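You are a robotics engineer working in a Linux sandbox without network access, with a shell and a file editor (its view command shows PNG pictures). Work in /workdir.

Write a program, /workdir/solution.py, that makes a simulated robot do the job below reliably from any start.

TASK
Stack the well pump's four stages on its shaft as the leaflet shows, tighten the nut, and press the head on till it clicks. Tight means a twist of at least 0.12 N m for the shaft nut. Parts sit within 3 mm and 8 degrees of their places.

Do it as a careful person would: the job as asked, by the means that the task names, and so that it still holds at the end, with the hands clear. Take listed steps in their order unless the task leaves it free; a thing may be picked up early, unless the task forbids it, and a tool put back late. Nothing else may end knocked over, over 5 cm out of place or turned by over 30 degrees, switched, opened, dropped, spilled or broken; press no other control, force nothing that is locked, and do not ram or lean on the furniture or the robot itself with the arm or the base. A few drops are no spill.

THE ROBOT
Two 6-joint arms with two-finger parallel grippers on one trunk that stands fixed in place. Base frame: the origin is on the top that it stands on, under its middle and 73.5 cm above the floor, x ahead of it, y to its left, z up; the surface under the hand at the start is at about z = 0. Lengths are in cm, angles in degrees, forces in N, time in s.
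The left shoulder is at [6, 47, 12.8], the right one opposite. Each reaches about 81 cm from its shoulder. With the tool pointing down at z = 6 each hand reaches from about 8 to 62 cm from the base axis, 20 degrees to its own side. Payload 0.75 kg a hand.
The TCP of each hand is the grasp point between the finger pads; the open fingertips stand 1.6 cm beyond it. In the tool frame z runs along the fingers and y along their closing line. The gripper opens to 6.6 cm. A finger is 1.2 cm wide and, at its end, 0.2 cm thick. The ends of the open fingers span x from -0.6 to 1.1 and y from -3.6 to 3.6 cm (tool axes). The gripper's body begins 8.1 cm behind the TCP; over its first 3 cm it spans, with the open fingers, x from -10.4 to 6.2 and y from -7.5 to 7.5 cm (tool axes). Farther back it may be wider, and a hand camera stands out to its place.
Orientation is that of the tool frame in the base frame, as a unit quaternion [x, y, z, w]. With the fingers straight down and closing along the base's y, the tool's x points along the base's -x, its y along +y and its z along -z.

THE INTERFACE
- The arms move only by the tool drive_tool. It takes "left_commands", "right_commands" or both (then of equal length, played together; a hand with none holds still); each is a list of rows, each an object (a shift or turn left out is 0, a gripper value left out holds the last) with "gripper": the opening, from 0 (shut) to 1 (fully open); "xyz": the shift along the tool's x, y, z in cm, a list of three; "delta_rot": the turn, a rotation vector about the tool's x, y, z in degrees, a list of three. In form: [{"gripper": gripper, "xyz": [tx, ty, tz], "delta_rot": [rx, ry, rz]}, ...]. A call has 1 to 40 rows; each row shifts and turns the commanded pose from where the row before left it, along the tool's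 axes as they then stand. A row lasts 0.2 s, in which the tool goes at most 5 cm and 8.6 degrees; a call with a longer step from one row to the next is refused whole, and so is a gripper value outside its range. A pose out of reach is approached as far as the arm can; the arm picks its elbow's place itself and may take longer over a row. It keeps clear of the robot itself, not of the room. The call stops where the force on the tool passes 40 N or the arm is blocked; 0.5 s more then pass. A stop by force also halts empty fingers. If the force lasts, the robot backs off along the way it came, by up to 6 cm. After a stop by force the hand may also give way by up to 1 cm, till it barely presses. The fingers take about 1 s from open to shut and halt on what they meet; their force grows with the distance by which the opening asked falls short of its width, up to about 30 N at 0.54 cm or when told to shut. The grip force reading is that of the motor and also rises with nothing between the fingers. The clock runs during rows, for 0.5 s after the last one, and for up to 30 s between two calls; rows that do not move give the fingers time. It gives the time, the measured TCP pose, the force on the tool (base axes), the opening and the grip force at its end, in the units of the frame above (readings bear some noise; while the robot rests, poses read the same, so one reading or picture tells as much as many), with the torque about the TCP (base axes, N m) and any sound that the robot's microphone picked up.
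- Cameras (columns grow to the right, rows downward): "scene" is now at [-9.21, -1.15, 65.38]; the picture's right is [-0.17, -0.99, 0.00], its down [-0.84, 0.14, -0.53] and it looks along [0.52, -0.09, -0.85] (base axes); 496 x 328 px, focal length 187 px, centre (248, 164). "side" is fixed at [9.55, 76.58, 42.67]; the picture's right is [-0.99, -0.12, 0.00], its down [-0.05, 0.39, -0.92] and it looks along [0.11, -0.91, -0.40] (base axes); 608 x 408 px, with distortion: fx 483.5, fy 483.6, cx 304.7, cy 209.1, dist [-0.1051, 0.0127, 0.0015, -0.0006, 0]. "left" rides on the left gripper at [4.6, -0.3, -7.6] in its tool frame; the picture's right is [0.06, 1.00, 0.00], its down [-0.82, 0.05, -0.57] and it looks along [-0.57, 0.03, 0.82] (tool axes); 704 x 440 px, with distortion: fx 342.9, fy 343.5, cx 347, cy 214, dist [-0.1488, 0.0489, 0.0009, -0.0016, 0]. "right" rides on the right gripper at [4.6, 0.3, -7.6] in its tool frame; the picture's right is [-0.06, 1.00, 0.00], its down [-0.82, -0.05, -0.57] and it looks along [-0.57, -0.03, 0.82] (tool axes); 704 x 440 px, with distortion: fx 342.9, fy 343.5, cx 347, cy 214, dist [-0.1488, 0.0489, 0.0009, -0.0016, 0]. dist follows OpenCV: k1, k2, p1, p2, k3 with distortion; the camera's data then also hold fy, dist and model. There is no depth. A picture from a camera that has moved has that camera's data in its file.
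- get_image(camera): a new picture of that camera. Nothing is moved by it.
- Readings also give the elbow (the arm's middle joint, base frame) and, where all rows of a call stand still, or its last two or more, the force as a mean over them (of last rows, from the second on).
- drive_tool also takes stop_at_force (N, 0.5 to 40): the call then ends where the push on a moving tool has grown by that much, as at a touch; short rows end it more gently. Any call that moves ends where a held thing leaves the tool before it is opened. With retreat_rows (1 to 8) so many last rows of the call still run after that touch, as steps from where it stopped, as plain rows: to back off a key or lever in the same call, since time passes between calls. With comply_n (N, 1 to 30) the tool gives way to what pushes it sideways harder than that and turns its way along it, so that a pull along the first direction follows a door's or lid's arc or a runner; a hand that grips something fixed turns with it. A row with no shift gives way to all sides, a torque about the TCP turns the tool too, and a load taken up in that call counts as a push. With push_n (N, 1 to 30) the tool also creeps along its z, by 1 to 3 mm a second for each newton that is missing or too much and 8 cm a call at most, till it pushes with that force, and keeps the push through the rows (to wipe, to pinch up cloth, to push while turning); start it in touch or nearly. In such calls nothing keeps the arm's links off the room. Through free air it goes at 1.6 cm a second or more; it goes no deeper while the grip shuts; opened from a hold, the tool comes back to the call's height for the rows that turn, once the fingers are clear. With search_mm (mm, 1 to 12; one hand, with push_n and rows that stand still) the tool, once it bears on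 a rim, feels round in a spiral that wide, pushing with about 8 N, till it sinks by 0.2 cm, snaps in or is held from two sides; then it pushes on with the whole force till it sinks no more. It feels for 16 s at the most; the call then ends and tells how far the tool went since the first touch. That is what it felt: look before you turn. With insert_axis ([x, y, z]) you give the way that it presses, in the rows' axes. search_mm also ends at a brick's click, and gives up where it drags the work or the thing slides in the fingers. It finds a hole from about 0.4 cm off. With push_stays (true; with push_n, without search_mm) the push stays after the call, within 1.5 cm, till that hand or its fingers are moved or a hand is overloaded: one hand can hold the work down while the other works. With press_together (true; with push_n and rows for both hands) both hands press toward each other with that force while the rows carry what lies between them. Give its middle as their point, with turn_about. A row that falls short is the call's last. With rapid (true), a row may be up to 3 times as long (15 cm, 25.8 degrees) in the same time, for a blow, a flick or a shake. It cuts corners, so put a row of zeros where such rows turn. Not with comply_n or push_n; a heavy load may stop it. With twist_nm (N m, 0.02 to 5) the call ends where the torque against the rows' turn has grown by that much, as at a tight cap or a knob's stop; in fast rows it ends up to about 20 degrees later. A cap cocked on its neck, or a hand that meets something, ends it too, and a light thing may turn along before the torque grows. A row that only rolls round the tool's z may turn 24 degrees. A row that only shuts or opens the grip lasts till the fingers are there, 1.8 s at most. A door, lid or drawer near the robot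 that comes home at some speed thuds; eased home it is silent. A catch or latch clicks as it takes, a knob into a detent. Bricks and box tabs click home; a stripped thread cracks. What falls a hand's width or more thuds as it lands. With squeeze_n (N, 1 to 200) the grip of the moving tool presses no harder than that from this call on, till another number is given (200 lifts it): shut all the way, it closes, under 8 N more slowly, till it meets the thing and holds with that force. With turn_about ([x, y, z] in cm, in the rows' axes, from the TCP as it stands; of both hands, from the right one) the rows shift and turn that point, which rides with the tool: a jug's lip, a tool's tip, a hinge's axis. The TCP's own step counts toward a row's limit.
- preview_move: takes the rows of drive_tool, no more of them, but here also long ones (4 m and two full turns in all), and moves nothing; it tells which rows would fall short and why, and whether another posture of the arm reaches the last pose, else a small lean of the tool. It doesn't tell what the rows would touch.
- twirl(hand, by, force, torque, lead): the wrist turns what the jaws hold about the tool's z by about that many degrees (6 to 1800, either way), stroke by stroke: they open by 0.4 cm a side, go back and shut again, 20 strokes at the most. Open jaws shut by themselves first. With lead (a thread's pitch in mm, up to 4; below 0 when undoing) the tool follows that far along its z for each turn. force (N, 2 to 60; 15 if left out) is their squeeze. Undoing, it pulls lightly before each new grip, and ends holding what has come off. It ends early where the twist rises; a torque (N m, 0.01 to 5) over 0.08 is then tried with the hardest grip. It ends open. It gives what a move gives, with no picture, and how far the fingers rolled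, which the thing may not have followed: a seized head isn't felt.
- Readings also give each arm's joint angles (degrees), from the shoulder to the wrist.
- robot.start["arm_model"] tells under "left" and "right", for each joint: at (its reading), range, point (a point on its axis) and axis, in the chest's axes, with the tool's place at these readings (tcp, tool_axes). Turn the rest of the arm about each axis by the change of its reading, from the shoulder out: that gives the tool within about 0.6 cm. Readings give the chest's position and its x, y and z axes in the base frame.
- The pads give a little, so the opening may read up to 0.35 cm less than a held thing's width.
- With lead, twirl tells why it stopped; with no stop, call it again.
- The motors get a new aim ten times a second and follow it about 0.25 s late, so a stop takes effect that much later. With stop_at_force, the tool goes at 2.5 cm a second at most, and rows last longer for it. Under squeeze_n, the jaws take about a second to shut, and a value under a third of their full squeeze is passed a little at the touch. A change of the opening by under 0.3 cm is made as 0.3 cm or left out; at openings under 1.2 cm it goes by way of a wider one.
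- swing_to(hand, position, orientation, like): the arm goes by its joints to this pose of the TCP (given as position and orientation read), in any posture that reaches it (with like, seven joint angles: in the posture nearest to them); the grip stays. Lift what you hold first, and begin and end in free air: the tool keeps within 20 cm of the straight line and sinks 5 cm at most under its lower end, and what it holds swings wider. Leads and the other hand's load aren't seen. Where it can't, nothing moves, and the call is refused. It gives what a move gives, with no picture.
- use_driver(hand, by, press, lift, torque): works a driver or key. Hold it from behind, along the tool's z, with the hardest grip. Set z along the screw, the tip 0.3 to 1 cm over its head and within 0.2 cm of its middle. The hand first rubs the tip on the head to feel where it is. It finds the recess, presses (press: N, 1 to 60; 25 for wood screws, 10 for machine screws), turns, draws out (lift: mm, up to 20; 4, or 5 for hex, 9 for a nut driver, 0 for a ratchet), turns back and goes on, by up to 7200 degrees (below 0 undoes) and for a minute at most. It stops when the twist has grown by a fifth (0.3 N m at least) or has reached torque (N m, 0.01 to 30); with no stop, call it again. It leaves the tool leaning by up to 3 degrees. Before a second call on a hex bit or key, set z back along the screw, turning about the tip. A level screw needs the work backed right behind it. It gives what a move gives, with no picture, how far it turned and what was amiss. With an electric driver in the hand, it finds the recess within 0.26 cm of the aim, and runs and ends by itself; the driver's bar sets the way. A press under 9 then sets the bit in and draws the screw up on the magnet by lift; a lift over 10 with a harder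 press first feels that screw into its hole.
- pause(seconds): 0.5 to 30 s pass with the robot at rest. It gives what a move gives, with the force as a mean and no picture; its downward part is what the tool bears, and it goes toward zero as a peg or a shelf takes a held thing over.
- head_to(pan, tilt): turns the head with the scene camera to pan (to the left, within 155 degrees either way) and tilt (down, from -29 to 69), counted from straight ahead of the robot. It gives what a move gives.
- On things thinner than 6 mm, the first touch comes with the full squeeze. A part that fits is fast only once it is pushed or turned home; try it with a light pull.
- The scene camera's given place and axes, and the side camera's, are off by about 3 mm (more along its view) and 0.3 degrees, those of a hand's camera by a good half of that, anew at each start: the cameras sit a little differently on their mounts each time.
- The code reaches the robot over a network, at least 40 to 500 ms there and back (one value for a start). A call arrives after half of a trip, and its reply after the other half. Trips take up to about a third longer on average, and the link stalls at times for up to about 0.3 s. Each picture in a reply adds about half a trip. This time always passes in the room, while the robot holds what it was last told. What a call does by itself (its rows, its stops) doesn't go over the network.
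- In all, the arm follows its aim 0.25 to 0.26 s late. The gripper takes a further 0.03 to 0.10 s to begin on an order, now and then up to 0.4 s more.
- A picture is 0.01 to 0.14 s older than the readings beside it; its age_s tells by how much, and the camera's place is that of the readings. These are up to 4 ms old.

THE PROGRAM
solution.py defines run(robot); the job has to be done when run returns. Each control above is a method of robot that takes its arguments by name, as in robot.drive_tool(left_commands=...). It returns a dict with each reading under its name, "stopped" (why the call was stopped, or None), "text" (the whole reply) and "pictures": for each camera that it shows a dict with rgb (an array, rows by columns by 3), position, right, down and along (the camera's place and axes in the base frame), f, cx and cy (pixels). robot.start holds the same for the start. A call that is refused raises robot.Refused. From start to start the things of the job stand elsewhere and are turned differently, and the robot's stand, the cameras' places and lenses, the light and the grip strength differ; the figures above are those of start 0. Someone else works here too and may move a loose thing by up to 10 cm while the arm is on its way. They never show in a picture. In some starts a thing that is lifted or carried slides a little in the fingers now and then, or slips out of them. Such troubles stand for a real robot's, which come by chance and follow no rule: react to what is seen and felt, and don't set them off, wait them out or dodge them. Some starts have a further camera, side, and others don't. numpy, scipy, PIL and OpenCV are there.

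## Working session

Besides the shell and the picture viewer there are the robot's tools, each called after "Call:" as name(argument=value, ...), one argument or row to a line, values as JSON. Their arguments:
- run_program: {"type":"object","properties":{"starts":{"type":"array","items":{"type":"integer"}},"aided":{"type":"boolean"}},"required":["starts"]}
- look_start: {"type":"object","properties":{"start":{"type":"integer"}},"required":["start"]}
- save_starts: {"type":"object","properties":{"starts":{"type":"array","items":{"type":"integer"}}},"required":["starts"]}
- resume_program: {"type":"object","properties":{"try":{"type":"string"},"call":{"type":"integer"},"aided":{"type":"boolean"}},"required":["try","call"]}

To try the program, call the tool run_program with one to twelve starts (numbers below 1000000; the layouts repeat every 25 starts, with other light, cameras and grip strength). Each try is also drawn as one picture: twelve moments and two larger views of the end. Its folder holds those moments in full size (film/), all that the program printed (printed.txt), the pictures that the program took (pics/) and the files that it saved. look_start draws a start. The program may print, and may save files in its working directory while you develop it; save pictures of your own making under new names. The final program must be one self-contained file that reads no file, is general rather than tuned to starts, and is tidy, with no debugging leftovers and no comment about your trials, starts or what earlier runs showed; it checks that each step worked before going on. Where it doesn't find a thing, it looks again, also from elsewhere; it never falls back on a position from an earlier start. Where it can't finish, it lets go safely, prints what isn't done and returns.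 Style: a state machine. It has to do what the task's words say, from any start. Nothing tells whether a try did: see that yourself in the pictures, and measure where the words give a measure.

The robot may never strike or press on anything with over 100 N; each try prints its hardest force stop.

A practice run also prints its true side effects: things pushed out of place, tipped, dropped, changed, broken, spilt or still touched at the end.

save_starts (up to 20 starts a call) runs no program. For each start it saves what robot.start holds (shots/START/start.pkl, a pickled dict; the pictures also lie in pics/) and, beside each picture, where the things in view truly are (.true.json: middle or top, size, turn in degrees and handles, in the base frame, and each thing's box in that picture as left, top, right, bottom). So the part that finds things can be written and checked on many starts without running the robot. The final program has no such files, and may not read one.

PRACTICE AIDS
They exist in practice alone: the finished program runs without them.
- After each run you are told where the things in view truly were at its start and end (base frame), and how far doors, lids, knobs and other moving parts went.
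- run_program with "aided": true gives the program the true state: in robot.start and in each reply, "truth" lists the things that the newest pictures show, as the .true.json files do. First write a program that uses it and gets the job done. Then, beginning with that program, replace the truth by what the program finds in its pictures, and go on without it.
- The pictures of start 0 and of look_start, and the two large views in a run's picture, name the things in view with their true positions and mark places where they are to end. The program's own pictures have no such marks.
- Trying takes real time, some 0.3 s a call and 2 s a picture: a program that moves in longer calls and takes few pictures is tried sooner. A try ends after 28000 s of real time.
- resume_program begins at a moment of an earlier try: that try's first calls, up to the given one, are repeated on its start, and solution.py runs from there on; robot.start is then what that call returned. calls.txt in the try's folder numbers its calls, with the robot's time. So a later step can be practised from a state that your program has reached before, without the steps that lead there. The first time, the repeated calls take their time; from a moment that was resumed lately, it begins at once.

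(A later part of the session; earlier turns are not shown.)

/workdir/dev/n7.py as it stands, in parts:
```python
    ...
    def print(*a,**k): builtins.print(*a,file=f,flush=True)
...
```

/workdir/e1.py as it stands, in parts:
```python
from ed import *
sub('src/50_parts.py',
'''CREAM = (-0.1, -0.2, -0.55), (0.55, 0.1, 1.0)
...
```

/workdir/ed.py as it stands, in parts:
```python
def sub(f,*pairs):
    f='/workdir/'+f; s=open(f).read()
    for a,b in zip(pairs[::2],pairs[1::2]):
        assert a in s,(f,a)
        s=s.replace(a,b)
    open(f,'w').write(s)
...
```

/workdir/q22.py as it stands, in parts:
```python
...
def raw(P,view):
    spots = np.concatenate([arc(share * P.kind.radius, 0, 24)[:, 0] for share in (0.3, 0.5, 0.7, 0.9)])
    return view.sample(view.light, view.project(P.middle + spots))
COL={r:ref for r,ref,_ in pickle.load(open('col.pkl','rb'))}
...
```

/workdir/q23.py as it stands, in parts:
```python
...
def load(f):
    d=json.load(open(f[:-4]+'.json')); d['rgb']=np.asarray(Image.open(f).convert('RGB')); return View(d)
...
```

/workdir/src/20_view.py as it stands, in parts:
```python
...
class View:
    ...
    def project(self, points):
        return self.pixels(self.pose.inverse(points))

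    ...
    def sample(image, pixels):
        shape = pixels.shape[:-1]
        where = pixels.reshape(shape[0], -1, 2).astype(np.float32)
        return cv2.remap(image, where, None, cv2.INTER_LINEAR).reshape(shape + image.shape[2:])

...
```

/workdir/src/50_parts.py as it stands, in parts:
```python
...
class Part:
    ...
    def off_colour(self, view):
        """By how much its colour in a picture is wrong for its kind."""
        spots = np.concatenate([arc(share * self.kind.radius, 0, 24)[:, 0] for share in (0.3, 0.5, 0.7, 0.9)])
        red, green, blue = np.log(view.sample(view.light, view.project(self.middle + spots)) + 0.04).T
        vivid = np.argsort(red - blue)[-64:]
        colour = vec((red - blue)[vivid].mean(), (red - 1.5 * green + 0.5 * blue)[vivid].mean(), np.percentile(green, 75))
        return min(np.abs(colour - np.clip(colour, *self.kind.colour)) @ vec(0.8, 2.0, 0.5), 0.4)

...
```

```bash
cd /workdir && sed -i 's/    return view.sample(view.light, view.project(P.middle + spots))/    return np.c_[view.sample(view.light, view.project(P.middle + spots)),view.sample(view.rgb, view.project(P.middle + spots))]/' q22.py && time OMP_NUM_THREADS=1 python3 q22.py 2>&1 | tail -3; cat > q29.py <<'E'
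import pickle,numpy as np,collections
COL={r:ref for r,ref,_ in pickle.load(open('col.pkl','rb'))}
R=pickle.load(open('col2.pkl','rb'))
CREAM = (0.0, -0.1, -0.55), (0.45, 0.06, 1.0)
GREY = (-0.2, -0.04, -2.5), (0.48, 0.1, 0.3)
STEEL = (-0.2, -0.04, -2.5), (0.7, 0.1, 0.3)
BRONZE = (0.7, 0.0, -2.5), (2.0, 0.22, 0.3)
BRASS = (0.75, -0.6, -2.5), (2.5, -0.02, 0.3)
C=dict(impeller=CREAM,spacer=STEEL,diffuser=GREY,bush=BRONZE,spider=GREY,washer=GREY,nut=BRASS,head=BRASS)
np.set_printoptions(precision=2,suppress=True,linewidth=200)
for lim in (999,235,215):
  D=collections.defaultdict(list); print('limit',lim)
  for r,side,k,sc,d,ly,c,n in R:
        p=COL[r][side][1]; g=p.mean()/p
        red,green,blue=np.log(c[:,:3]*g+0.04).T; s=red-blue; ok=c[:,3:].min(1)<lim
        m=max(int(ok.sum()*2/3),12); vivid=np.argsort(s+ok*0)[-m:]
        col=np.array([s[vivid].mean(),(red-1.5*green+.5*blue)[vivid].mean(),np.percentile(green,75)])
        pen=lambda kk:min(np.abs(col-np.clip(col,*C[kk]))@[.8,2,.5],.4)
        D[k].append([*col,pen(k),pen('spacer'),pen('bush'),pen('nut'),1-ok.mean()])
  for k,v in sorted(D.items()):
    v=np.array(v); print(' ',k,len(v),'sat',np.percentile(v[:,0],[0,3,50,97,100]),'own',np.percentile(v[:,3],[90,97,100]),'as spa/bush/nut',*np.percentile(v[:,4:7],[0,3,15],axis=0).T,'blown',np.percentile(v[:,7],[90,100]))
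E
python3 q29.py
```

```text
limit 999
  bush 131 sat [0.45 0.57 1.01 1.51 1.6 ] own [0.03 0.1  0.22] as spa/bush/nut [0.   0.   0.03] [0. 0. 0.] [0.   0.05 0.1 ] blown [0. 0.]
  diffuser 415 sat [0.02 0.03 0.06 0.1  0.11] own [0. 0. 0.] as spa/bush/nut [0. 0. 0.] [0.4 0.4 0.4] [0.4 0.4 0.4] blown [0. 0.]
  head 72 sat [0.9  0.99 1.32 1.54 1.61] own [0. 0. 0.] as spa/bush/nut [0.18 0.34 0.4 ] [0.1  0.14 0.18] [0. 0. 0.] blown [0. 0.]
  impeller 1020 sat [0.08 0.17 0.29 0.34 0.37] own [0.   0.   0.02] as spa/bush/nut [0. 0. 0.] [0.28 0.3  0.32] [0.31 0.34 0.37] blown [0. 0.]
  nut 113 sat [0.43 0.49 1.23 1.44 1.5 ] own [0.06 0.22 0.31] as spa/bush/nut [0.   0.   0.23] [0.03 0.06 0.1 ] [0. 0. 0.] blown [0. 0.]
  spacer 948 sat [0.11 0.2  0.53 0.63 0.83] own [0.  0.  0.1] as spa/bush/nut [0. 0. 0.] [0.   0.06 0.1 ] [0.18 0.23 0.27] blown [0. 0.]
  spider 138 sat [0.18 0.25 0.3  0.34 0.36] own [0. 0. 0.] as spa/bush/nut [0. 0. 0.] [0.27 0.29 0.3 ] [0.4 0.4 0.4] blown [0. 0.]
  washer 212 sat [0.04 0.16 0.35 0.44 0.45] own [0. 0. 0.] as spa/bush/nut [0. 0. 0.] [0.2  0.21 0.24] [0.38 0.4  0.4 ] blown [0. 0.]
limit 235
  bush 131 sat [0.45 0.57 1.01 1.51 1.6 ] own [0.03 0.1  0.22] as spa/bush/nut [0.   0.   0.03] [0. 0. 0.] [0.   0.05 0.1 ] blown [0. 0.]
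  diffuser 415 sat [0.02 0.03 0.06 0.1  0.11] own [0. 0. 0.] as spa/bush/nut [0. 0. 0.] [0.4 0.4 0.4] [0.4 0.4 0.4] blown [0. 0.]
  head 72 sat [0.9  0.99 1.32 1.54 1.61] own [0. 0. 0.] as spa/bush/nut [0.18 0.34 0.4 ] [0.1  0.14 0.18] [0. 0. 0.] blown [0. 0.]
  impeller 1020 sat [0.09 0.19 0.29 0.34 0.38] own [0.   0.   0.02] as spa/bush/nut [0. 0. 0.] [0.28 0.3  0.32] [0.3  0.34 0.37] blown [0.04 0.75]
  nut 113 sat [0.43 0.57 1.23 1.44 1.5 ] own [0.   0.18 0.31] as spa/bush/nut [0.   0.   0.25] [0.03 0.06 0.1 ] [0. 0. 0.] blown [0.   0.55]
  spacer 948 sat [0.11 0.2  0.53 0.63 0.83] own [0.  0.  0.1] as spa/bush/nut [0. 0. 0.] [0.   0.06 0.1 ] [0.18 0.23 0.27] blown [0.   0.11]
  spider 138 sat [0.18 0.25 0.3  0.34 0.36] own [0. 0. 0.] as spa/bush/nut [0. 0. 0.] [0.27 0.29 0.3 ] [0.4 0.4 0.4] blown [0.   0.16]
  washer 212 sat [0.2  0.23 0.36 0.44 0.45] own [0. 0. 0.] as spa/bush/nut [0. 0. 0.] [0.2  0.21 0.24] [0.38 0.4  0.4 ] blown [0.39 0.59]
limit 215
  bush 131 sat [0.45 0.57 1.01 1.51 1.6 ] own [0.03 0.1  0.22] as spa/bush/nut [0.   0.   0.03] [0. 0. 0.] [0.   0.05 0.1 ] blown [0. 0.]
  diffuser 415 sat [0.02 0.03 0.06 0.1  0.11] own [0. 0. 0.] as spa/bush/nut [0. 0. 0.] [0.4 0.4 0.4] [0.4 0.4 0.4] blown [0. 0.]
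  head 72 sat [0.9  0.99 1.32 1.54 1.61] own [0. 0. 0.] as spa/bush/nut [0.18 0.34 0.4 ] [0.1  0.14 0.18] [0. 0. 0.] blown [0. 0.]
  impeller 1020 sat [0.11 0.22 0.29 0.35 0.41] own [0.   0.   0.02] as spa/bush/nut [0. 0. 0.] [0.25 0.3  0.31] [0.27 0.33 0.36] blown [0.51 0.77]
  nut 113 sat [0.45 0.62 1.23 1.44 1.5 ] own [0.   0.13 0.3 ] as spa/bush/nut [0.   0.   0.25] [0.03 0.04 0.1 ] [0. 0. 0.] blown [0.   0.59]
  spacer 948 sat [0.11 0.2  0.53 0.63 0.83] own [0.  0.  0.1] as spa/bush/nut [0. 0. 0.] [0.   0.06 0.1 ] [0.18 0.23 0.27] blown [0.   0.21]
  spider 138 sat [0.19 0.25 0.3  0.34 0.36] own [0. 0. 0.] as spa/bush/nut [0. 0. 0.] [0.27 0.29 0.3 ] [0.4 0.4 0.4] blown [0.02 0.18]
  washer 212 sat [0.24 0.28 0.36 0.44 0.45] own [0.   0.   0.01] as spa/bush/nut [0. 0. 0.] [0.2  0.21 0.23] [0.38 0.4  0.4 ] blown [0.51 0.64]
real	0m37.121s
user	1m9.862s
sys	0m2.110s
```

```bash
cd /workdir && cat > q30.py <<'E'
import pickle,numpy as np,collections
from PIL import Image
COL={r:ref for r,ref,_ in pickle.load(open('col.pkl','rb'))}
R=pickle.load(open('col2.pkl','rb'))
np.set_printoptions(precision=2,suppress=True,linewidth=200)
for kk in ('nut','bush','spacer'):
  o=[]
  for r,side,k,sc,d,ly,c,n in R:
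    if k!=kk: continue
    p=COL[r][side][1]; g=p.mean()/p
    red,green,blue=np.log(c[:,:3]*g+0.04).T; s=red-blue; h=red-1.5*green+.5*blue
    v=np.argsort(s)[-64:]; v2=np.argsort(s)[-24:]
    o.append((s[v].mean(),h[v].mean(),s[v2].mean(),h[v2].mean(),np.percentile(green,75),sc,d,ly,int(r.split('start')[1][:3].strip('/l')),n))
  o=np.array(sorted(o)); print(kk); print(o[:9] if kk!='spacer' else o[-9:]); print('pct',*np.percentile(o[:,:4],[0,3,50,97,100],axis=0).T)
E
python3 q30.py
```

```text
nut
[[  0.43   0.01   0.6    0.02  -0.22   0.92  29.14   0.     4.    70.  ]
 [  0.44  -0.07   0.85  -0.15  -0.21   0.72  31.2    1.     7.    78.  ]
 [  0.47  -0.07   0.9   -0.16  -0.01   0.51  32.23   1.   107.    86.  ]
 [  0.49  -0.04   0.56  -0.08  -0.14   0.92  29.29   0.   110.    74.  ]
 [  0.49  -0.06   0.95  -0.16  -0.09   0.58  14.9    1.   123.   470.  ]
 [  0.53   0.     0.79   0.    -0.18   0.92  29.46   0.   205.    74.  ]
 [  0.57   0.01   0.91   0.02  -0.26   0.89  30.44   0.   221.    80.  ]
 [  0.59  -0.15   0.86  -0.16  -0.23   0.72  30.87   1.     7.    72.  ]
 [  0.61  -0.08   0.69  -0.04  -0.15   0.91  28.91   0.    14.    66.  ]]
pct [0.43 0.49 1.23 1.44 1.5 ] [-0.17 -0.14 -0.07 -0.02  0.01] [0.56 0.81 1.39 1.6  1.69] [-0.21 -0.17 -0.09 -0.01  0.02]
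bush
[[  0.45  -0.01   0.58   0.01  -0.65   0.9   31.53   0.   222.    57.  ]
 [  0.47   0.     0.62   0.01  -0.61   0.78  29.51   0.   221.    53.  ]
 [  0.51   0.06   0.62   0.06  -0.72   0.75  29.72   0.   116.    51.  ]
 [  0.54   0.01   0.72   0.02  -0.57   0.9   31.31   0.   122.    69.  ]
 [  0.57   0.     0.73   0.02  -0.87   0.9   31.7    0.   205.    51.  ]
 [  0.58   0.01   0.73  -0.    -0.71   0.74  29.48   0.   217.    59.  ]
 [  0.61  -0.01   0.86  -0.02  -1.     0.88  31.35   0.   219.    51.  ]
 [  0.62  -0.01   0.78   0.01  -0.61   0.9   32.02   0.   215.    61.  ]
 [  0.63  -0.     0.79   0.01  -0.66   0.89  32.03   0.   222.    67.  ]]
pct [0.45 0.57 1.01 1.51 1.6 ] [-0.02 -0.01  0.09  0.14  0.18] [0.58 0.72 1.16 1.64 1.68] [-0.05 -0.02  0.08  0.13  0.14]
spacer
[[  0.68   0.07   0.74   0.07  -1.14   0.61  15.09   0.    10.   259.  ]
 [  0.69   0.06   0.94   0.07  -1.27   0.62  18.65   0.   102.    38.  ]
 [  0.69   0.08   0.76   0.09  -1.16   0.56  14.37   0.   212.   192.  ]
 [  0.7    0.07   0.77   0.09  -0.82   0.65  15.18   0.     4.   255.  ]
 [  0.7    0.06   0.94   0.07  -1.37   0.52  14.57   0.     0.   190.  ]
 [  0.72   0.07   0.89   0.08  -1.27   0.52  14.93   0.   221.   202.  ]
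 [  0.73   0.07   0.89   0.09  -1.29   0.52  15.     0.   101.   211.  ]
 [  0.75   0.09   0.93   0.1   -1.3    0.62  15.09   0.   103.   207.  ]
 [  0.83   0.07   1.02   0.08  -1.12   0.55  14.97   0.   208.   266.  ]]
pct [0.11 0.2  0.53 0.63 0.83] [-0.05  0.02  0.05  0.07  0.09] [0.13 0.22 0.59 0.71 1.02] [-0.04  0.02  0.05  0.09  0.12]
```

```bash
cd /workdir && python3 - <<'E'
from ed import *
sub('src/50_parts.py',
'''        red, green, blue = np.log(view.sample(view.light, view.project(self.middle + spots)) + 0.04).T
        vivid = np.argsort(red - blue)[-64:]
''',
'''        pixels = view.project(self.middle + spots)
        red, green, blue = np.log(view.sample(view.light, pixels) + 0.04).T
        free_of_glare = np.sum(view.sample(view.rgb, pixels).min(1) < 225)
        vivid = np.argsort(red - blue)[-max(2 * free_of_glare // 3, 12):]
''')
E
time OMP_NUM_THREADS=1 python3 q27.py 2>&1 | grep "RES\|Error\|line" | cut -c1-300 | tail -12; ./build.sh dev/common.py dev/f.py; rm -rf src_030; cp -r src src_030
```

```text
RES spacer 101 med 0.58 [((0.38, 0.0), '103', 359), ((0.42, 0.09), '208', 274), ((0.43, 0.0), '101', 281), ((0.44, 0.0), '120', 373), ((0.44, 0.1), '208', 270)]
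RES   BAD ('spacer', [], '024_start101', 122, ['survey'])
RES   BAD ('spacer', [], '024_start103', 353, ['survey'])
RES   BAD ('spacer', [], '024_start120', 367, ['survey'])
RES   BAD ('spacer', [], '024_start123', 128, ['line_up'])
RES   BAD ('spacer', [], '024_start123', 354, ['survey'])
RES   BAD ('spacer', [], '029_start205', 336, ['line_up'])
RES bush 23 med 0.73 [((0.56, 0.0), '114', 450), ((0.66, 0.0), '101', 398), ((0.66, 0.0), '109', 430), ((0.68, 0.0), '123', 401), ((0.69, 0.0), '202', 411)]
RES washer 25 med 0.72 [((0.62, 0.0), '101', 450), ((0.62, 0.0), '109', 477), ((0.66, 0.0), '213', 442), ((0.66, 0.0), '221', 428), ((0.69, 0.0), '204', 411)]
RES nut 21 med 0.68 [((0.59, 0.0), '123', 470), ((0.61, 0.0), '111', 463), ((0.63, 0.0), '221', 457), ((0.65, 0.0), '120', 504), ((0.67, 0.0), '107', 481)]
2021 solution.py
real	1m10.788s
user	2m13.406s
sys	0m0.793s
```

Call:
run_program(
  starts=[300,306,308,318,324,314,323,303,307,310,316,320],
)

```text
start 300: the program ran to its end; ended at 1199 s after 591 calls; force stops 0; side effects: none; picture: runs/030_start300/film.png
truly, at the start (base frame, cm): stage impeller middle [25.2, 4.0, 2.4], turned -90.0 degrees; steel spacer middle [46.8, -2.2, 1.8], turned -55.0 degrees; stage diffuser middle [15.7, -31.3, 2.0], turned 87.0 degrees; stage impeller middle [25.2, 13.2, 2.4], turned -78.0 degrees; steel spacer middle [45.4, 10.1, 1.8], turned -84.0 degrees; stage diffuser middle [20.9, -15.3, 2.6], turned -47.0 degrees; stage impeller middle [34.4, 4.0, 2.4], turned -66.0 degrees; steel spacer middle [44.7, -7.5, 1.8], turned 57.0 degrees; stage diffuser middle [34.5, -38.9, 2.6], turned -98.0 degrees; stage impeller middle [34.4, 13.2, 2.4], turned -54.0 degrees; steel spacer middle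 [47.7, 21.4, 1.8], turned 51.0 degrees; stage diffuser middle [46.6, -43.0, 2.6], turned 53.0 degrees; bronze bush middle [15.8, 21.6, 0.8], turned -61.0 degrees; bearing spider middle [47.1, -21.1, 2.5], turned -9.0 degrees; shaft washer middle [32.2, 21.5, 2.1], turned -90.0 degrees; shaft nut middle [24.9, -24.2, 2.0], turned -24.0 degrees
truly, at the end (base frame, cm): stage impeller middle [35.2, -9.9, 11.0], turned -87.0 degrees; steel spacer middle [35.3, -9.9, 7.5], turned -92.0 degrees; stage diffuser middle [35.3, -9.9, 13.8], turned 58.0 degrees; stage impeller middle [35.3, -9.9, 8.7], turned -89.0 degrees; steel spacer middle [35.2, -9.9, 14.6], turned -72.0 degrees; stage diffuser middle [35.3, -9.9, 6.6], turned -33.0 degrees; stage impeller middle [35.2, -9.9, 13.4], turned -92.0 degrees; steel spacer middle [35.2, -9.9, 9.8], turned 49.0 degrees; stage diffuser middle [35.3, -9.9, 11.4], turned -61.0 degrees; stage impeller middle [35.2, -9.8, 6.3], turned -89.0 degrees; steel spacer middle [35.3, -9.9, 12.2], turned 53.0 degrees; stage diffuser middle [35.3, -9.9, 9.0], turned 93.0 degrees; bronze bush middle [35.3, -9.9, 16.0], turned -94.0 degrees; bearing spider middle [35.3, -9.9, 16.1], turned 1.0 degrees; shaft washer middle [35.2, -9.9, 16.8], turned -157.0 degrees; shaft nut middle [35.2, -9.9, 17.7], turned -73.0 degrees
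END done 16 real 3196 []

start 306: the program ran to its end; ended at 1068 s after 582 calls; force stops 0; side effects: none; picture: runs/030_start306/film.png
truly, at the start (base frame, cm): stage impeller middle [25.2, 19.0, 2.4], turned -90.0 degrees; steel spacer middle [51.0, -1.0, 1.8], turned -87.0 degrees; stage diffuser middle [14.8, -4.9, 1.4], turned 124.0 degrees; stage impeller middle [25.2, 28.2, 2.4], turned -78.0 degrees; steel spacer middle [48.1, 12.3, 1.8], turned -126.0 degrees; stage diffuser middle [25.5, -32.9, 2.6], turned 53.0 degrees; stage impeller middle [34.4, 19.0, 2.4], turned -66.0 degrees; steel spacer middle [47.4, 22.7, 1.8], turned -65.0 degrees; stage diffuser middle [35.7, -32.5, 2.6], turned 117.0 degrees; stage impeller middle [34.4, 28.2, 2.4], turned -54.0 degrees; steel spacer middle [39.8, 43.1, 1.8], turned -153.0 degrees; stage diffuser middle [34.5, -10.1, 2.6], turned 15.0 degrees; bronze bush middle [19.5, 43.7, 2.0], turned 163.0 degrees; bearing spider middle [45.5, -4.0, 2.5], turned -93.0 degrees; shaft washer middle [32.2, 36.5, 2.1], turned -90.0 degrees; shaft nut middle [19.8, 3.5, 2.0], turned -175.0 degrees
truly, at the end (base frame, cm): stage impeller middle [35.2, 5.0, 6.3], turned -90.0 degrees; steel spacer middle [35.2, 5.0, 14.6], turned -83.0 degrees; stage diffuser middle [35.2, 5.0, 11.3], turned -165.0 degrees; stage impeller middle [35.2, 5.0, 11.0], turned -92.0 degrees; steel spacer middle [35.2, 5.0, 12.2], turned -152.0 degrees; stage diffuser middle [35.2, 5.0, 9.0], turned 99.0 degrees; stage impeller middle [35.2, 5.0, 8.7], turned -91.0 degrees; steel spacer middle [35.2, 5.0, 9.8], turned -95.0 degrees; stage diffuser middle [35.2, 5.0, 13.7], turned -149.0 degrees; stage impeller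 middle [35.2, 5.0, 13.4], turned -93.0 degrees; steel spacer middle [35.2, 5.0, 7.5], turned 120.0 degrees; stage diffuser middle [35.2, 5.0, 6.6], turned -7.0 degrees; bronze bush middle [35.2, 5.0, 15.9], turned -114.0 degrees; bearing spider middle [35.2, 5.0, 16.0], turned -72.0 degrees; shaft washer middle [35.2, 4.9, 16.8], turned -136.0 degrees; shaft nut middle [35.2, 5.0, 17.7], turned 151.0 degrees
END done 16 real 2223 ['12bus/pick: the fingers met something beside it', '12bus/pick: the fingers met something beside it', '12bus/survey: the left arm did not get where it was sent']

start 308: the program ran to its end; ended at 1033 s after 528 calls; force stops 0; side effects: none; picture: runs/030_start308/film.png
truly, at the start (base frame, cm): stage impeller middle [25.2, 14.0, 2.4], turned -90.0 degrees; steel spacer middle [48.5, 10.0, 1.8], turned -95.0 degrees; stage diffuser middle [25.0, 3.8, 2.6], turned 171.0 degrees; stage impeller middle [25.2, 23.2, 2.4], turned -78.0 degrees; steel spacer middle [44.0, -8.5, 1.8], turned 122.0 degrees; stage diffuser middle [19.4, -25.0, 2.6], turned 162.0 degrees; stage impeller middle [34.4, 14.0, 2.4], turned -66.0 degrees; steel spacer middle [46.0, 1.4, 1.8], turned -85.0 degrees; stage diffuser middle [36.7, -19.0, 2.6], turned -133.0 degrees; stage impeller middle [34.4, 23.2, 2.4], turned -54.0 degrees; stage diffuser middle [37.0, -28.8, 2.6], turned -101.0 degrees; bronze bush middle [15.4, 28.0, 0.8], turned 81.0 degrees; bearing spider middle [47.8, -18.9, 2.5], turned -140.0 degrees; shaft washer middle [32.2, 31.5, 2.1], turned -90.0 degrees; shaft nut middle [29.1, -19.8, 2.0], turned 112.0 degrees; discharge head middle [48.1, -32.3, 3.3], turned -79.0 degrees
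truly, at the end (base frame, cm): stage impeller middle [35.2, 0.0, 6.3], turned -90.0 degrees; steel spacer middle [35.3, 0.0, 12.2], turned -113.0 degrees; stage diffuser middle [35.3, 0.0, 6.6], turned -180.0 degrees; stage impeller middle [35.2, 0.0, 13.4], turned -95.0 degrees; steel spacer middle [35.3, 0.0, 9.8], turned 136.0 degrees; stage diffuser middle [35.3, 0.0, 13.7], turned 179.0 degrees; stage impeller middle [35.2, 0.0, 8.7], turned -89.0 degrees; steel spacer middle [35.2, 0.0, 7.5], turned -83.0 degrees; stage diffuser middle [35.3, 0.0, 9.0], turned -117.0 degrees; stage impeller middle [35.2, 0.0, 11.0], turned -92.0 degrees; stage diffuser middle [35.3, 0.1, 11.3], turned -59.0 degrees; bronze bush middle [35.2, 0.0, 15.9], turned 94.0 degrees; bearing spider middle [35.3, 0.0, 16.0], turned -109.0 degrees; shaft washer middle [35.3, 0.0, 16.8], turned -150.0 degrees; shaft nut middle [35.2, 0.0, 17.7], turned 86.0 degrees; discharge head middle [35.3, 0.0, 18.8], turned -30.0 degrees
END done 16 real 2481 []

start 318: the program ran to its end; ended at 1303 s after 592 calls; force stops 0; side effects: none; picture: runs/030_start318/film.png
truly, at the start (base frame, cm): stage impeller middle [25.2, 14.0, 2.4], turned -90.0 degrees; steel spacer middle [48.4, -4.2, 1.8], turned 70.0 degrees; stage diffuser middle [22.6, -9.7, 2.6], turned 4.0 degrees; stage impeller middle [25.2, 23.2, 2.4], turned -78.0 degrees; steel spacer middle [42.3, -9.8, 1.8], turned -166.0 degrees; stage diffuser middle [30.4, -38.9, 2.6], turned 72.0 degrees; stage impeller middle [34.4, 14.0, 2.4], turned -66.0 degrees; steel spacer middle [44.4, 13.5, 1.8], turned 21.0 degrees; stage diffuser middle [35.8, -12.6, 2.6], turned 92.0 degrees; stage impeller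 middle [34.4, 23.2, 2.4], turned -54.0 degrees; steel spacer middle [37.0, 36.1, 1.8], turned -15.0 degrees; stage diffuser middle [35.4, -24.6, 2.6], turned 43.0 degrees; bronze bush middle [17.2, 27.2, 0.8], turned -149.0 degrees; bearing spider middle [47.0, -19.8, 2.5], turned -122.0 degrees; shaft nut middle [24.4, -26.3, 2.0], turned -137.0 degrees; discharge head middle [41.1, -37.4, 3.3], turned -166.0 degrees
truly, at the end (base frame, cm): stage impeller middle [35.3, 0.0, 6.3], turned -90.0 degrees; steel spacer middle [35.3, 0.0, 7.5], turned 90.0 degrees; stage diffuser middle [35.3, 0.0, 6.6], turned -2.0 degrees; stage impeller middle [35.3, 0.0, 13.5], turned -92.0 degrees; steel spacer middle [35.3, 0.0, 9.9], turned -128.0 degrees; stage diffuser middle [35.3, 0.0, 13.7], turned 153.0 degrees; stage impeller middle [35.3, 0.0, 8.7], turned -93.0 degrees; steel spacer middle [35.4, 0.0, 12.3], turned 21.0 degrees; stage diffuser middle [35.4, 0.0, 9.0], turned 90.0 degrees; stage impeller middle [35.3, 0.0, 11.1], turned -91.0 degrees; steel spacer middle [35.3, 0.0, 14.6], turned -73.0 degrees; stage diffuser middle [35.4, 0.0, 11.3], turned 54.0 degrees; bronze bush middle [35.3, 0.0, 16.0], turned -177.0 degrees; bearing spider middle [35.3, 0.0, 16.0], turned -93.0 degrees; shaft washer middle [35.4, 0.0, 16.9], turned -126.0 degrees; shaft nut middle [35.3, 0.0, 17.8], turned 79.0 degrees
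END done 16 real 3328 ['15nut/tighten: the right arm did not get where it was sent']

start 324: the program ran to its end; ended at 1048 s after 560 calls; force stops 0; side effects: none; picture: runs/030_start324/film.png
truly, at the start (base frame, cm): stage impeller middle [25.2, 4.0, 2.4], turned -90.0 degrees; steel spacer middle [43.8, -6.9, 1.8], turned -32.0 degrees; stage diffuser middle [22.1, -29.3, 2.6], turned -87.0 degrees; stage impeller middle [25.2, 13.2, 2.4], turned -78.0 degrees; steel spacer middle [47.5, -0.5, 1.8], turned -57.0 degrees; stage diffuser middle [28.1, -50.0, 2.6], turned 85.0 degrees; stage impeller middle [34.4, 4.0, 2.4], turned -66.0 degrees; steel spacer middle [51.1, -4.6, 1.8], turned -178.0 degrees; stage diffuser middle [44.7, -42.8, 2.6], turned 48.0 degrees; stage impeller middle [34.4, 13.2, 2.4], turned -54.0 degrees; steel spacer middle [50.6, 17.9, 1.8], turned -108.0 degrees; stage diffuser middle [34.3, -36.1, 2.6], turned -22.0 degrees; bronze bush middle [24.8, 24.6, 2.0], turned 39.0 degrees; bearing spider middle [48.5, -18.7, 2.5], turned -177.0 degrees; shaft washer middle [32.2, 21.5, 2.1], turned -90.0 degrees; shaft nut middle [24.2, -17.6, 2.0], turned -170.0 degrees
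truly, at the end (base frame, cm): stage impeller middle [35.3, -9.9, 11.0], turned -90.0 degrees; steel spacer middle [35.3, -9.9, 9.8], turned -34.0 degrees; stage diffuser middle [35.3, -9.9, 13.7], turned -86.0 degrees; stage impeller middle [35.3, -9.9, 8.7], turned -88.0 degrees; steel spacer middle [35.3, -9.9, 12.2], turned -60.0 degrees; stage diffuser middle [35.4, -9.9, 9.0], turned 157.0 degrees; stage impeller middle [35.3, -9.9, 13.4], turned -91.0 degrees; steel spacer middle [35.3, -9.9, 7.5], turned -178.0 degrees; stage diffuser middle [35.3, -9.9, 6.6], turned 47.0 degrees; stage impeller middle [35.3, -9.9, 6.3], turned -93.0 degrees; steel spacer middle [35.3, -9.9, 14.6], turned -106.0 degrees; stage diffuser middle [35.4, -9.9, 11.3], turned -5.0 degrees; bronze bush middle [35.3, -9.9, 16.0], turned -23.0 degrees; bearing spider middle [35.3, -9.9, 16.0], turned -160.0 degrees; shaft washer middle [35.3, -9.9, 16.8], turned -133.0 degrees; shaft nut middle [35.3, -9.9, 17.7], turned -94.0 degrees
END done 16 real 2760 []

start 314: the program ran to its end; ended at 2148 s after 970 calls; force stops 0; side effects: none; picture: runs/030_start314/film.png
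truly, at the start (base frame, cm): stage impeller middle [25.2, -1.0, 2.4], turned -90.0 degrees; steel spacer middle [48.2, -22.3, 1.8], turned 106.0 degrees; stage diffuser middle [16.5, -12.0, 2.1], turned 50.0 degrees; stage impeller middle [25.2, 8.2, 2.4], turned -78.0 degrees; steel spacer middle [40.5, 4.3, 1.8], turned 102.0 degrees; stage diffuser middle [16.4, -34.6, 2.1], turned -156.0 degrees; stage impeller middle [34.4, -1.0, 2.4], turned -66.0 degrees; steel spacer middle [53.4, 2.9, 0.8], turned 90.0 degrees; stage diffuser middle [37.5, -26.5, 2.6], turned -178.0 degrees; stage impeller middle [34.4, 8.2, 2.4], turned -54.0 degrees; steel spacer middle [35.7, 20.6, 1.8], turned -42.0 degrees; stage diffuser middle [35.9, -38.2, 2.6], turned 150.0 degrees; bronze bush middle [16.5, 13.6, 0.9], turned -81.0 degrees; bearing spider middle [49.5, -30.4, 2.5], turned 101.0 degrees; shaft washer middle [32.2, 16.5, 2.1], turned -90.0 degrees; shaft nut middle [20.0, -27.8, 2.0], turned -10.0 degrees
truly, at the end (base frame, cm): stage impeller middle [35.3, -14.9, 11.0], turned -89.0 degrees; steel spacer middle [35.3, -14.9, 9.8], turned 121.0 degrees; stage diffuser middle [35.3, -14.9, 6.6], turned -52.0 degrees; stage impeller middle [35.3, -14.9, 8.7], turned -89.0 degrees; steel spacer middle [35.3, -14.9, 7.5], turned 91.0 degrees; stage diffuser middle [35.3, -14.9, 13.7], turned 41.0 degrees; stage impeller middle [35.3, -14.9, 13.4], turned -90.0 degrees; steel spacer middle [35.3, -14.9, 14.6], turned -47.0 degrees; stage diffuser middle [35.3, -14.9, 9.0], turned -162.0 degrees; stage impeller middle [35.3, -15.0, 6.3], turned -89.0 degrees; steel spacer middle [35.3, -14.9, 12.2], turned -144.0 degrees; stage diffuser middle [35.3, -14.9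, 11.3], turned 178.0 degrees; bronze bush middle [35.3, -14.9, 16.0], turned -120.0 degrees; bearing spider middle [35.3, -14.9, 16.0], turned 130.0 degrees; shaft washer middle [36.2, 53.5, 0.1], turned -152.0 degrees; shaft nut middle [20.0, -27.8, 2.0], turned -10.0 degrees
END done 14 real 3594 ['11dif/pick: the fingers met something beside it', '11dif/line_up: it is not in the fingers as it was', '11dif/line_up: it is not in the fingers as it was', '11dif/inspect: the right arm did not get where it was sent', '14was/hang_washer: it does not go over the tip', "14was/carry: a pose is out of

start 323: the program ran to its end; ended at 1113 s after 560 calls; force stops 0; side effects: none; picture: runs/030_start323/film.png
truly, at the start (base frame, cm): stage impeller middle [25.2, 4.0, 2.4], turned -90.0 degrees; steel spacer middle [51.6, -22.7, 1.8], turned 43.0 degrees; stage diffuser middle [16.5, -6.2, 2.1], turned 131.0 degrees; stage impeller middle [25.2, 13.2, 2.4], turned -78.0 degrees; steel spacer middle [53.5, -15.3, 0.8], turned 90.0 degrees; stage diffuser middle [16.2, -21.1, 2.0], turned 158.0 degrees; stage impeller middle [34.4, 4.0, 2.4], turned -66.0 degrees; steel spacer middle [47.0, -16.5, 1.8], turned -110.0 degrees; stage diffuser middle [36.4, -31.6, 2.6], turned 25.0 degrees; stage impeller middle [34.4, 13.2, 2.4], turned -54.0 degrees; steel spacer middle [44.2, 20.6, 1.8], turned -118.0 degrees; stage diffuser middle [40.4, -45.6, 2.6], turned 179.0 degrees; bronze bush middle [16.7, 26.7, 0.8], turned 175.0 degrees; bearing spider middle [48.2, -8.5, 2.5], turned 166.0 degrees; shaft washer middle [32.2, 21.5, 2.1], turned -90.0 degrees; shaft nut middle [16.1, -33.9, 0.8], turned -68.0 degrees
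truly, at the end (base frame, cm): stage impeller middle [35.3, -9.8, 11.0], turned -93.0 degrees; steel spacer middle [35.3, -9.8, 9.8], turned 57.0 degrees; stage diffuser middle [35.4, -9.9, 9.0], turned 56.0 degrees; stage impeller middle [35.3, -9.8, 8.7], turned -90.0 degrees; steel spacer middle [35.3, -9.9, 14.6], turned 116.0 degrees; stage diffuser middle [35.3, -9.8, 6.6], turned -171.0 degrees; stage impeller middle [35.3, -9.9, 13.4], turned -92.0 degrees; steel spacer middle [35.3, -9.8, 7.5], turned -120.0 degrees; stage diffuser middle [35.4, -9.9, 11.3], turned 51.0 degrees; stage impeller middle [35.3, -9.8, 6.3], turned -90.0 degrees; steel spacer middle [35.3, -9.8, 12.2], turned -180.0 degrees; stage diffuser middle [35.3, -9.9, 13.7], turned -142.0 degrees; bronze bush middle [35.3, -9.8, 16.0], turned 38.0 degrees; bearing spider middle [35.3, -9.9, 16.0], turned 126.0 degrees; shaft washer middle [35.4, -9.9, 16.8], turned -2.0 degrees; shaft nut middle [35.3, -9.8, 17.7], turned 20.0 degrees
END done 16 real 2770 []

start 303: the program ran to its end; ended at 1153 s after 576 calls; force stops 0; side effects: none; picture: runs/030_start303/film.png
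truly, at the start (base frame, cm): stage impeller middle [25.2, 4.0, 2.4], turned -90.0 degrees; steel spacer middle [47.1, -12.5, 1.8], turned -122.0 degrees; stage diffuser middle [22.8, -7.5, 2.6], turned -177.0 degrees; stage impeller middle [25.2, 13.2, 2.4], turned -78.0 degrees; steel spacer middle [49.2, -17.1, 1.8], turned -107.0 degrees; stage diffuser middle [23.4, -24.1, 2.6], turned 41.0 degrees; stage impeller middle [34.4, 4.0, 2.4], turned -66.0 degrees; steel spacer middle [48.4, 7.6, 1.8], turned 148.0 degrees; stage diffuser middle [45.4, -39.5, 2.6], turned -42.0 degrees; stage impeller middle [34.4, 13.2, 2.4], turned -54.0 degrees; steel spacer middle [53.7, 13.5, 0.8], turned -94.0 degrees; stage diffuser middle [35.3, -49.4, 2.6], turned -66.0 degrees; bronze bush middle [24.2, 24.4, 2.0], turned -25.0 degrees; bearing spider middle [48.4, -24.7, 2.5], turned -53.0 degrees; shaft washer middle [32.2, 21.5, 2.1], turned -90.0 degrees; shaft nut middle [24.0, -33.9, 2.0], turned -48.0 degrees
truly, at the end (base frame, cm): stage impeller middle [35.3, -9.9, 11.0], turned -90.0 degrees; steel spacer middle [35.3, -10.0, 7.5], turned -137.0 degrees; stage diffuser middle [35.3, -9.9, 6.6], turned -171.0 degrees; stage impeller middle [35.3, -9.9, 8.7], turned -90.0 degrees; steel spacer middle [35.3, -9.9, 9.8], turned -90.0 degrees; stage diffuser middle [35.3, -9.9, 11.3], turned 45.0 degrees; stage impeller middle [35.3, -9.9, 13.4], turned -92.0 degrees; steel spacer middle [35.3, -9.9, 12.2], turned 150.0 degrees; stage diffuser middle [35.3, -9.9, 9.0], turned 0.0 degrees; stage impeller middle [35.3, -9.9, 6.3], turned -90.0 degrees; steel spacer middle [35.3, -9.9, 14.6], turned -94.0 degrees; stage diffuser middle [35.3, -9.9, 13.7],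 turned 56.0 degrees; bronze bush middle [35.3, -10.0, 16.0], turned -87.0 degrees; bearing spider middle [35.3, -10.0, 16.0], turned -37.0 degrees; shaft washer middle [35.3, -10.0, 16.8], turned -134.0 degrees; shaft nut middle [35.3, -9.9, 17.7], turned -102.0 degrees
END done 16 real 3112 []

start 307: the program ran to its end; ended at 1159 s after 552 calls; force stops 0; side effects: none; picture: runs/030_start307/film.png
truly, at the start (base frame, cm): stage impeller middle [25.2, 4.0, 2.4], turned -90.0 degrees; steel spacer middle [41.6, 11.4, 1.8], turned -58.0 degrees; stage diffuser middle [23.3, -16.4, 2.6], turned 62.0 degrees; stage impeller middle [25.2, 13.2, 2.4], turned -78.0 degrees; steel spacer middle [47.3, -9.1, 1.8], turned -40.0 degrees; stage diffuser middle [29.2, -49.7, 2.6], turned -66.0 degrees; stage impeller middle [34.4, 4.0, 2.4], turned -66.0 degrees; steel spacer middle [51.5, 4.2, 1.8], turned 28.0 degrees; stage diffuser middle [42.4, -46.8, 2.6], turned -10.0 degrees; stage impeller middle [34.4, 13.2, 2.4], turned -54.0 degrees; steel spacer middle [36.2, 30.1, 1.8], turned -83.0 degrees; stage diffuser middle [34.8, -24.1, 2.6], turned -109.0 degrees; bronze bush middle [16.0, 24.5, 0.8], turned 116.0 degrees; bearing spider middle [47.8, -16.8, 2.5], turned 9.0 degrees; shaft washer middle [32.2, 21.5, 2.1], turned -90.0 degrees; shaft nut middle [17.1, -26.7, 0.8], turned 73.0 degrees
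truly, at the end (base frame, cm): stage impeller middle [35.3, -9.8, 11.1], turned -89.0 degrees; steel spacer middle [35.3, -9.8, 7.5], turned -60.0 degrees; stage diffuser middle [35.3, -9.8, 11.3], turned 50.0 degrees; stage impeller middle [35.3, -9.8, 8.7], turned -91.0 degrees; steel spacer middle [35.3, -9.8, 9.9], turned -22.0 degrees; stage diffuser middle [35.3, -9.8, 9.0], turned -12.0 degrees; stage impeller middle [35.3, -9.8, 13.5], turned -91.0 degrees; steel spacer middle [35.3, -9.8, 12.3], turned 18.0 degrees; stage diffuser middle [35.3, -9.8, 6.6], turned 68.0 degrees; stage impeller middle [35.3, -9.9, 6.3], turned -89.0 degrees; steel spacer middle [35.3, -9.8, 14.6], turned 157.0 degrees; stage diffuser middle [35.3, -9.8, 13.7], turned -112.0 degrees; bronze bush middle [35.3, -9.8, 16.0], turned -152.0 degrees; bearing spider middle [35.3, -9.9, 16.0], turned 25.0 degrees; shaft washer middle [35.3, -9.8, 16.9], turned -106.0 degrees; discharge head middle [35.3, -9.9, 18.9], turned -30.0 degrees
END done 16 real 2624 ['16hea/inspect: it is not where it was']

start 310: the program ran to its end; ended at 1168 s after 540 calls; force stops 0; side effects: none; picture: runs/030_start310/film.png
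truly, at the start (base frame, cm): stage impeller middle [25.2, 14.0, 2.4], turned -90.0 degrees; steel spacer middle [45.1, 2.6, 1.8], turned -35.0 degrees; stage diffuser middle [16.1, -6.7, 2.0], turned 164.0 degrees; stage impeller middle [25.2, 23.2, 2.4], turned -78.0 degrees; steel spacer middle [45.9, 7.8, 1.8], turned 11.0 degrees; stage diffuser middle [16.9, 4.4, 2.1], turned 109.0 degrees; stage impeller middle [34.4, 14.0, 2.4], turned -66.0 degrees; steel spacer middle [50.9, 21.4, 1.8], turned 127.0 degrees; stage diffuser middle [34.4, -14.0, 2.6], turned -90.0 degrees; stage impeller middle [34.4, 23.2, 2.4], turned -54.0 degrees; steel spacer middle [47.0, 27.0, 1.8], turned -94.0 degrees; stage diffuser middle [39.0, -29.4, 2.6], turned 169.0 degrees; bronze bush middle [24.7, 34.7, 2.0], turned 83.0 degrees; bearing spider middle [42.7, -12.6, 2.5], turned 6.0 degrees; shaft washer middle [32.2, 31.5, 2.1], turned -90.0 degrees; shaft nut middle [21.9, -18.5, 2.0], turned 171.0 degrees
truly, at the end (base frame, cm): stage impeller middle [35.2, 0.0, 6.3], turned -91.0 degrees; steel spacer middle [35.2, 0.0, 14.6], turned 9.0 degrees; stage diffuser middle [35.3, -0.1, 13.7], turned -120.0 degrees; stage impeller middle [35.2, 0.0, 13.4], turned -90.0 degrees; steel spacer middle [35.2, 0.0, 12.3], turned 0.0 degrees; stage diffuser middle [35.2, 0.0, 6.6], turned 48.0 degrees; stage impeller middle [35.2, 0.0, 8.7], turned -93.0 degrees; steel spacer middle [35.2, 0.0, 9.9], turned 97.0 degrees; stage diffuser middle [35.3, 0.0, 9.0], turned -104.0 degrees; stage impeller middle [35.2, 0.0, 11.1], turned -90.0 degrees; steel spacer middle [35.2, 0.0, 7.5], turned -153.0 degrees; stage diffuser middle [35.3, -0.1, 11.3], turned -174.0 degrees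; bronze bush middle [35.2, 0.0, 16.0], turned 77.0 degrees; bearing spider middle [35.3, -0.1, 16.0], turned 22.0 degrees; shaft washer middle [35.2, -0.1, 16.9], turned -124.0 degrees; shaft nut middle [35.2, 0.0, 17.8], turned 11.0 degrees
END done 16 real 2552 []

start 316: the program ran to its end; ended at 1013 s after 557 calls; force stops 0; side effects: none; picture: runs/030_start316/film.png
truly, at the start (base frame, cm): stage impeller middle [25.2, 9.0, 2.4], turned -90.0 degrees; steel spacer middle [46.9, -1.0, 1.8], turned 179.0 degrees; stage diffuser middle [15.3, -21.3, 1.4], turned 129.0 degrees; stage impeller middle [25.2, 18.2, 2.4], turned -78.0 degrees; steel spacer middle [45.7, -4.5, 1.8], turned -157.0 degrees; stage diffuser middle [21.0, -9.5, 2.6], turned 10.0 degrees; stage impeller middle [34.4, 9.0, 2.4], turned -66.0 degrees; steel spacer middle [46.0, 5.2, 1.8], turned 66.0 degrees; stage diffuser middle [34.4, -19.0, 2.6], turned -90.0 degrees; stage impeller middle [34.4, 18.2, 2.4], turned -54.0 degrees; steel spacer middle [56.0, 18.9, 0.6], turned -58.0 degrees; stage diffuser middle [36.1, -34.7, 2.6], turned 57.0 degrees; bronze bush middle [27.1, 35.4, 2.0], turned -17.0 degrees; bearing spider middle [44.2, -21.3, 2.5], turned 96.0 degrees; shaft washer middle [32.2, 26.5, 2.1], turned -90.0 degrees; shaft nut middle [24.6, -18.3, 2.0], turned -62.0 degrees
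truly, at the end (base frame, cm): stage impeller middle [35.3, -5.0, 6.3], turned -90.0 degrees; steel spacer middle [35.3, -5.0, 12.2], turned -170.0 degrees; stage diffuser middle [35.3, -4.9, 13.7], turned 146.0 degrees; stage impeller middle [35.3, -5.0, 13.4], turned -96.0 degrees; steel spacer middle [35.3, -5.0, 9.8], turned -171.0 degrees; stage diffuser middle [35.3, -5.0, 6.6], turned 11.0 degrees; stage impeller middle [35.3, -5.0, 8.7], turned -90.0 degrees; steel spacer middle [35.3, -4.9, 7.5], turned 44.0 degrees; stage diffuser middle [35.3, -5.0, 9.0], turned -79.0 degrees; stage impeller middle [35.2, -5.0, 11.0], turned -92.0 degrees; steel spacer middle [35.3, -4.9, 14.6], turned -99.0 degrees; stage diffuser middle [35.3, -4.9, 11.3], turned 86.0 degrees; bronze bush middle [35.3, -5.0, 15.9], turned -92.0 degrees; bearing spider middle [35.3, -4.9, 16.0], turned 124.0 degrees; shaft washer middle [35.3, -5.0, 16.8], turned 151.0 degrees; shaft nut middle [35.2, -5.0, 17.7], turned 21.0 degrees
END done 16 real 2598 []

start 320: the program ran to its end; ended at 1235 s after 579 calls; force stops 0; side effects: none; picture: runs/030_start320/film.png
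truly, at the start (base frame, cm): stage impeller middle [25.2, 4.0, 2.4], turned -90.0 degrees; steel spacer middle [51.1, -14.7, 1.8], turned -179.0 degrees; stage diffuser middle [22.1, -28.9, 2.6], turned -90.0 degrees; stage impeller middle [25.2, 13.2, 2.4], turned -78.0 degrees; steel spacer middle [43.0, 11.2, 1.8], turned -113.0 degrees; stage diffuser middle [20.7, -15.4, 2.6], turned -135.0 degrees; stage impeller middle [34.4, 4.0, 2.4], turned -66.0 degrees; steel spacer middle [50.0, 1.9, 1.8], turned -92.0 degrees; stage diffuser middle [49.0, -40.9, 2.6], turned 178.0 degrees; stage impeller middle [34.4, 13.2, 2.4], turned -54.0 degrees; steel spacer middle [34.4, 28.5, 1.8], turned 11.0 degrees; stage diffuser middle [42.8, -32.3, 2.6], turned -169.0 degrees; bronze bush middle [27.7, 27.3, 2.0], turned -97.0 degrees; bearing spider middle [49.2, -23.1, 2.5], turned -173.0 degrees; shaft washer middle [32.2, 21.5, 2.1], turned -90.0 degrees; shaft nut middle [28.7, -33.9, 2.0], turned -167.0 degrees
truly, at the end (base frame, cm): stage impeller middle [35.3, -9.9, 11.1], turned -90.0 degrees; steel spacer middle [35.3, -9.9, 7.5], turned -180.0 degrees; stage diffuser middle [35.3, -9.8, 9.0], turned -93.0 degrees; stage impeller middle [35.3, -9.9, 8.7], turned -90.0 degrees; steel spacer middle [35.3, -9.8, 12.3], turned -117.0 degrees; stage diffuser middle [35.3, -9.8, 6.6], turned -114.0 degrees; stage impeller middle [35.3, -9.8, 13.5], turned -89.0 degrees; steel spacer middle [35.3, -9.9, 9.9], turned -90.0 degrees; stage diffuser middle [35.4, -9.8, 13.7], turned -144.0 degrees; stage impeller middle [35.3, -9.9, 6.3], turned -90.0 degrees; steel spacer middle [35.3, -9.8, 14.6], turned -59.0 degrees; stage diffuser middle [35.3, -9.8,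 11.3], turned -152.0 degrees; bronze bush middle [35.3, -9.8, 16.0], turned -168.0 degrees; bearing spider middle [35.4, -9.8, 16.0], turned -160.0 degrees; shaft washer middle [35.4, -9.9, 16.9], turned -125.0 degrees; shaft nut middle [35.3, -9.9, 17.8], turned 81.0 degrees
END done 16 real 2865 []
```

```bash
cd /workdir; awk '/choose 14/{f=1} f' runs/030_start314/log.txt | cut -c1-230 | head -150
```

```text
[504] t=0 real=1853 choose 14
[505] t=1098 real=1858 inspect 14
    examine was(32.3,16.9,2.1)0.90 -> was(32.1,16.8,2.1)0.62 
   washer left mid [32.11 16.78  2.11] yaw -0 lean 0.2 sc 0.62 tooltilt 44
[507] t=0 real=1866 pick 14
   open 1.63 force 30.0 pad in part [ 0.27  0.07 -0.33]
[512] t=1114 real=1879 carry 14
[513] t=1120 real=1889 line_up 14
   washer left mid [ 35.34 -14.33  20.92] yaw -75 lean 4.7 sc 0.46 tooltilt 39 axis [ 0.05 -0.01  0.  ] pad [ 0.33  0.08 -0.32]
[514] t=0 real=1892 hang_washer 14
    g [-0.16  0.31 18.87] 1.6
    g [ 0.12 -0.08 18.27] 1.6
    g [ 0.16  0.4  19.27] 1.6
    g [ 0.11 -0.07 18.26] 1.6
    g [-0.21  0.21 18.87] 1.6
    g [-0.07 -0.05 18.26] 1.6
    g [-0.16  0.43 18.98] 1.6
    g [-0.09  0.08 17.92] 1.6
    g [-0.09 -0.01 19.29] 1.6
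    g [ 0.05 -0.1  18.27] 1.6
Step 15, washer: it does not go over the tip
[534] t=1184 real=2293 recover 14
    follow 11 True [0.07 0.05] yaw -0.2
[539] t=0 real=2325 carry 14
Step 15, washer: a pose is out of the left arm's reach
[540] t=1203 real=2332 recover 14
[541] t=1204 real=2334 carry 14
Step 15, washer: a pose is out of the left arm's reach
[541] t=1204 real=2334 recover 14
[542] t=1206 real=2337 put_back 14
   !call 543 drive_tool stopped in row 12 (left hand): the held thing left the tool; the commanded pose is now the measured one | t: 1209.1 left_position: [37.62, 34.37, 13.89] left_orientation: [-0.192, 0.949, 0.18, 0.176] left_f
    before rest: M [0.02, 0.1, 0.06] F [0.4, -1.0, 1.6] q5 -71.7 0.0
Step 15, washer: the left arm was stopped: stopped in row 12 (left hand): the held thing left the tool; the commanded pose is now the measured one
[544] t=1210 real=2343 recover 14
[548] t=1217 real=2350 check 14
    follow 1.5 False [0.07 0.05] yaw -0.2
    follow 11 True [0.14 0.08] yaw -0.2
    follow 11 True [0.1 0.1] yaw -0.1
Step 15, washer: it is not on the shaft
   washer left mid [ 35.34 -14.33  20.92] yaw -75 lean 4.7 sc 0.46 tooltilt 39 rise 4.02
[553] t=0 real=2365 survey 14
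Step 15, washer: it was not found
     looks 69
[631] t=0 real=2597 survey 14
    examine nut(20.0,-27.4,2.0)0.66 -> nut(20.1,-27.3,1.9)0.84 
    examine spaL(24.3,7.8,2.6)0.37 -> 
    examine busL(33.4,-0.1,2.7)0.39 -> 
    examine spaL(25.7,9.6,2.6)0.37 -> 
    examine spaL(24.1,0.2,2.6)0.34 -> 
    examine busL(33.3,9.1,2.7)0.34 -> 
Step 15, washer: it was not found
     looks 112
[723] t=0 real=2881 survey 14
    examine spaL(26.4,7.8,2.6)0.40 -> 
    examine nut(20.1,-27.4,2.0)0.92 -> nut(20.1,-27.3,1.9)0.91 
    examine spaL(35.0,-1.6,2.6)0.33 -> 
    examine spaL(31.5,17.1,2.8)0.61 -> 
Step 15, washer: no clear way for the right arm
    nut(20.1,-27.3,1.9)0.91 hea(36.1,-48.6,3.1)0.75 looks 145
[796] t=0 real=3114 recover 14
[796] t=0 real=3114 survey 14
    examine spaL(33.7,0.4,2.6)0.39 -> 
    examine spaL(24.6,9.8,2.6)0.33 -> 
Step 15, washer: it was not found
     looks 184
[877] t=0 real=3342 survey 14
    examine spaL(33.4,-1.0,2.6)0.36 -> 
    examine nut(20.1,-27.4,2.0)0.66 -> nut(20.1,-27.3,2.0)0.80 
    examine spaL(24.0,9.3,2.6)0.42 -> 
    examine spaL(31.9,16.6,2.8)0.38 -> 
Step 15, washer: it was not found
     looks 227
[969] t=0 real=3589 give_up 14
Not done: washer, nut, head.
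END done 14 real 3594 ['11dif/pick: the fingers met something beside it', '11dif/line_up: it is not in the fingers as it was', '11dif/line_up: it is not in the fingers as it was', '11dif/inspect: the right arm did not get where it
```

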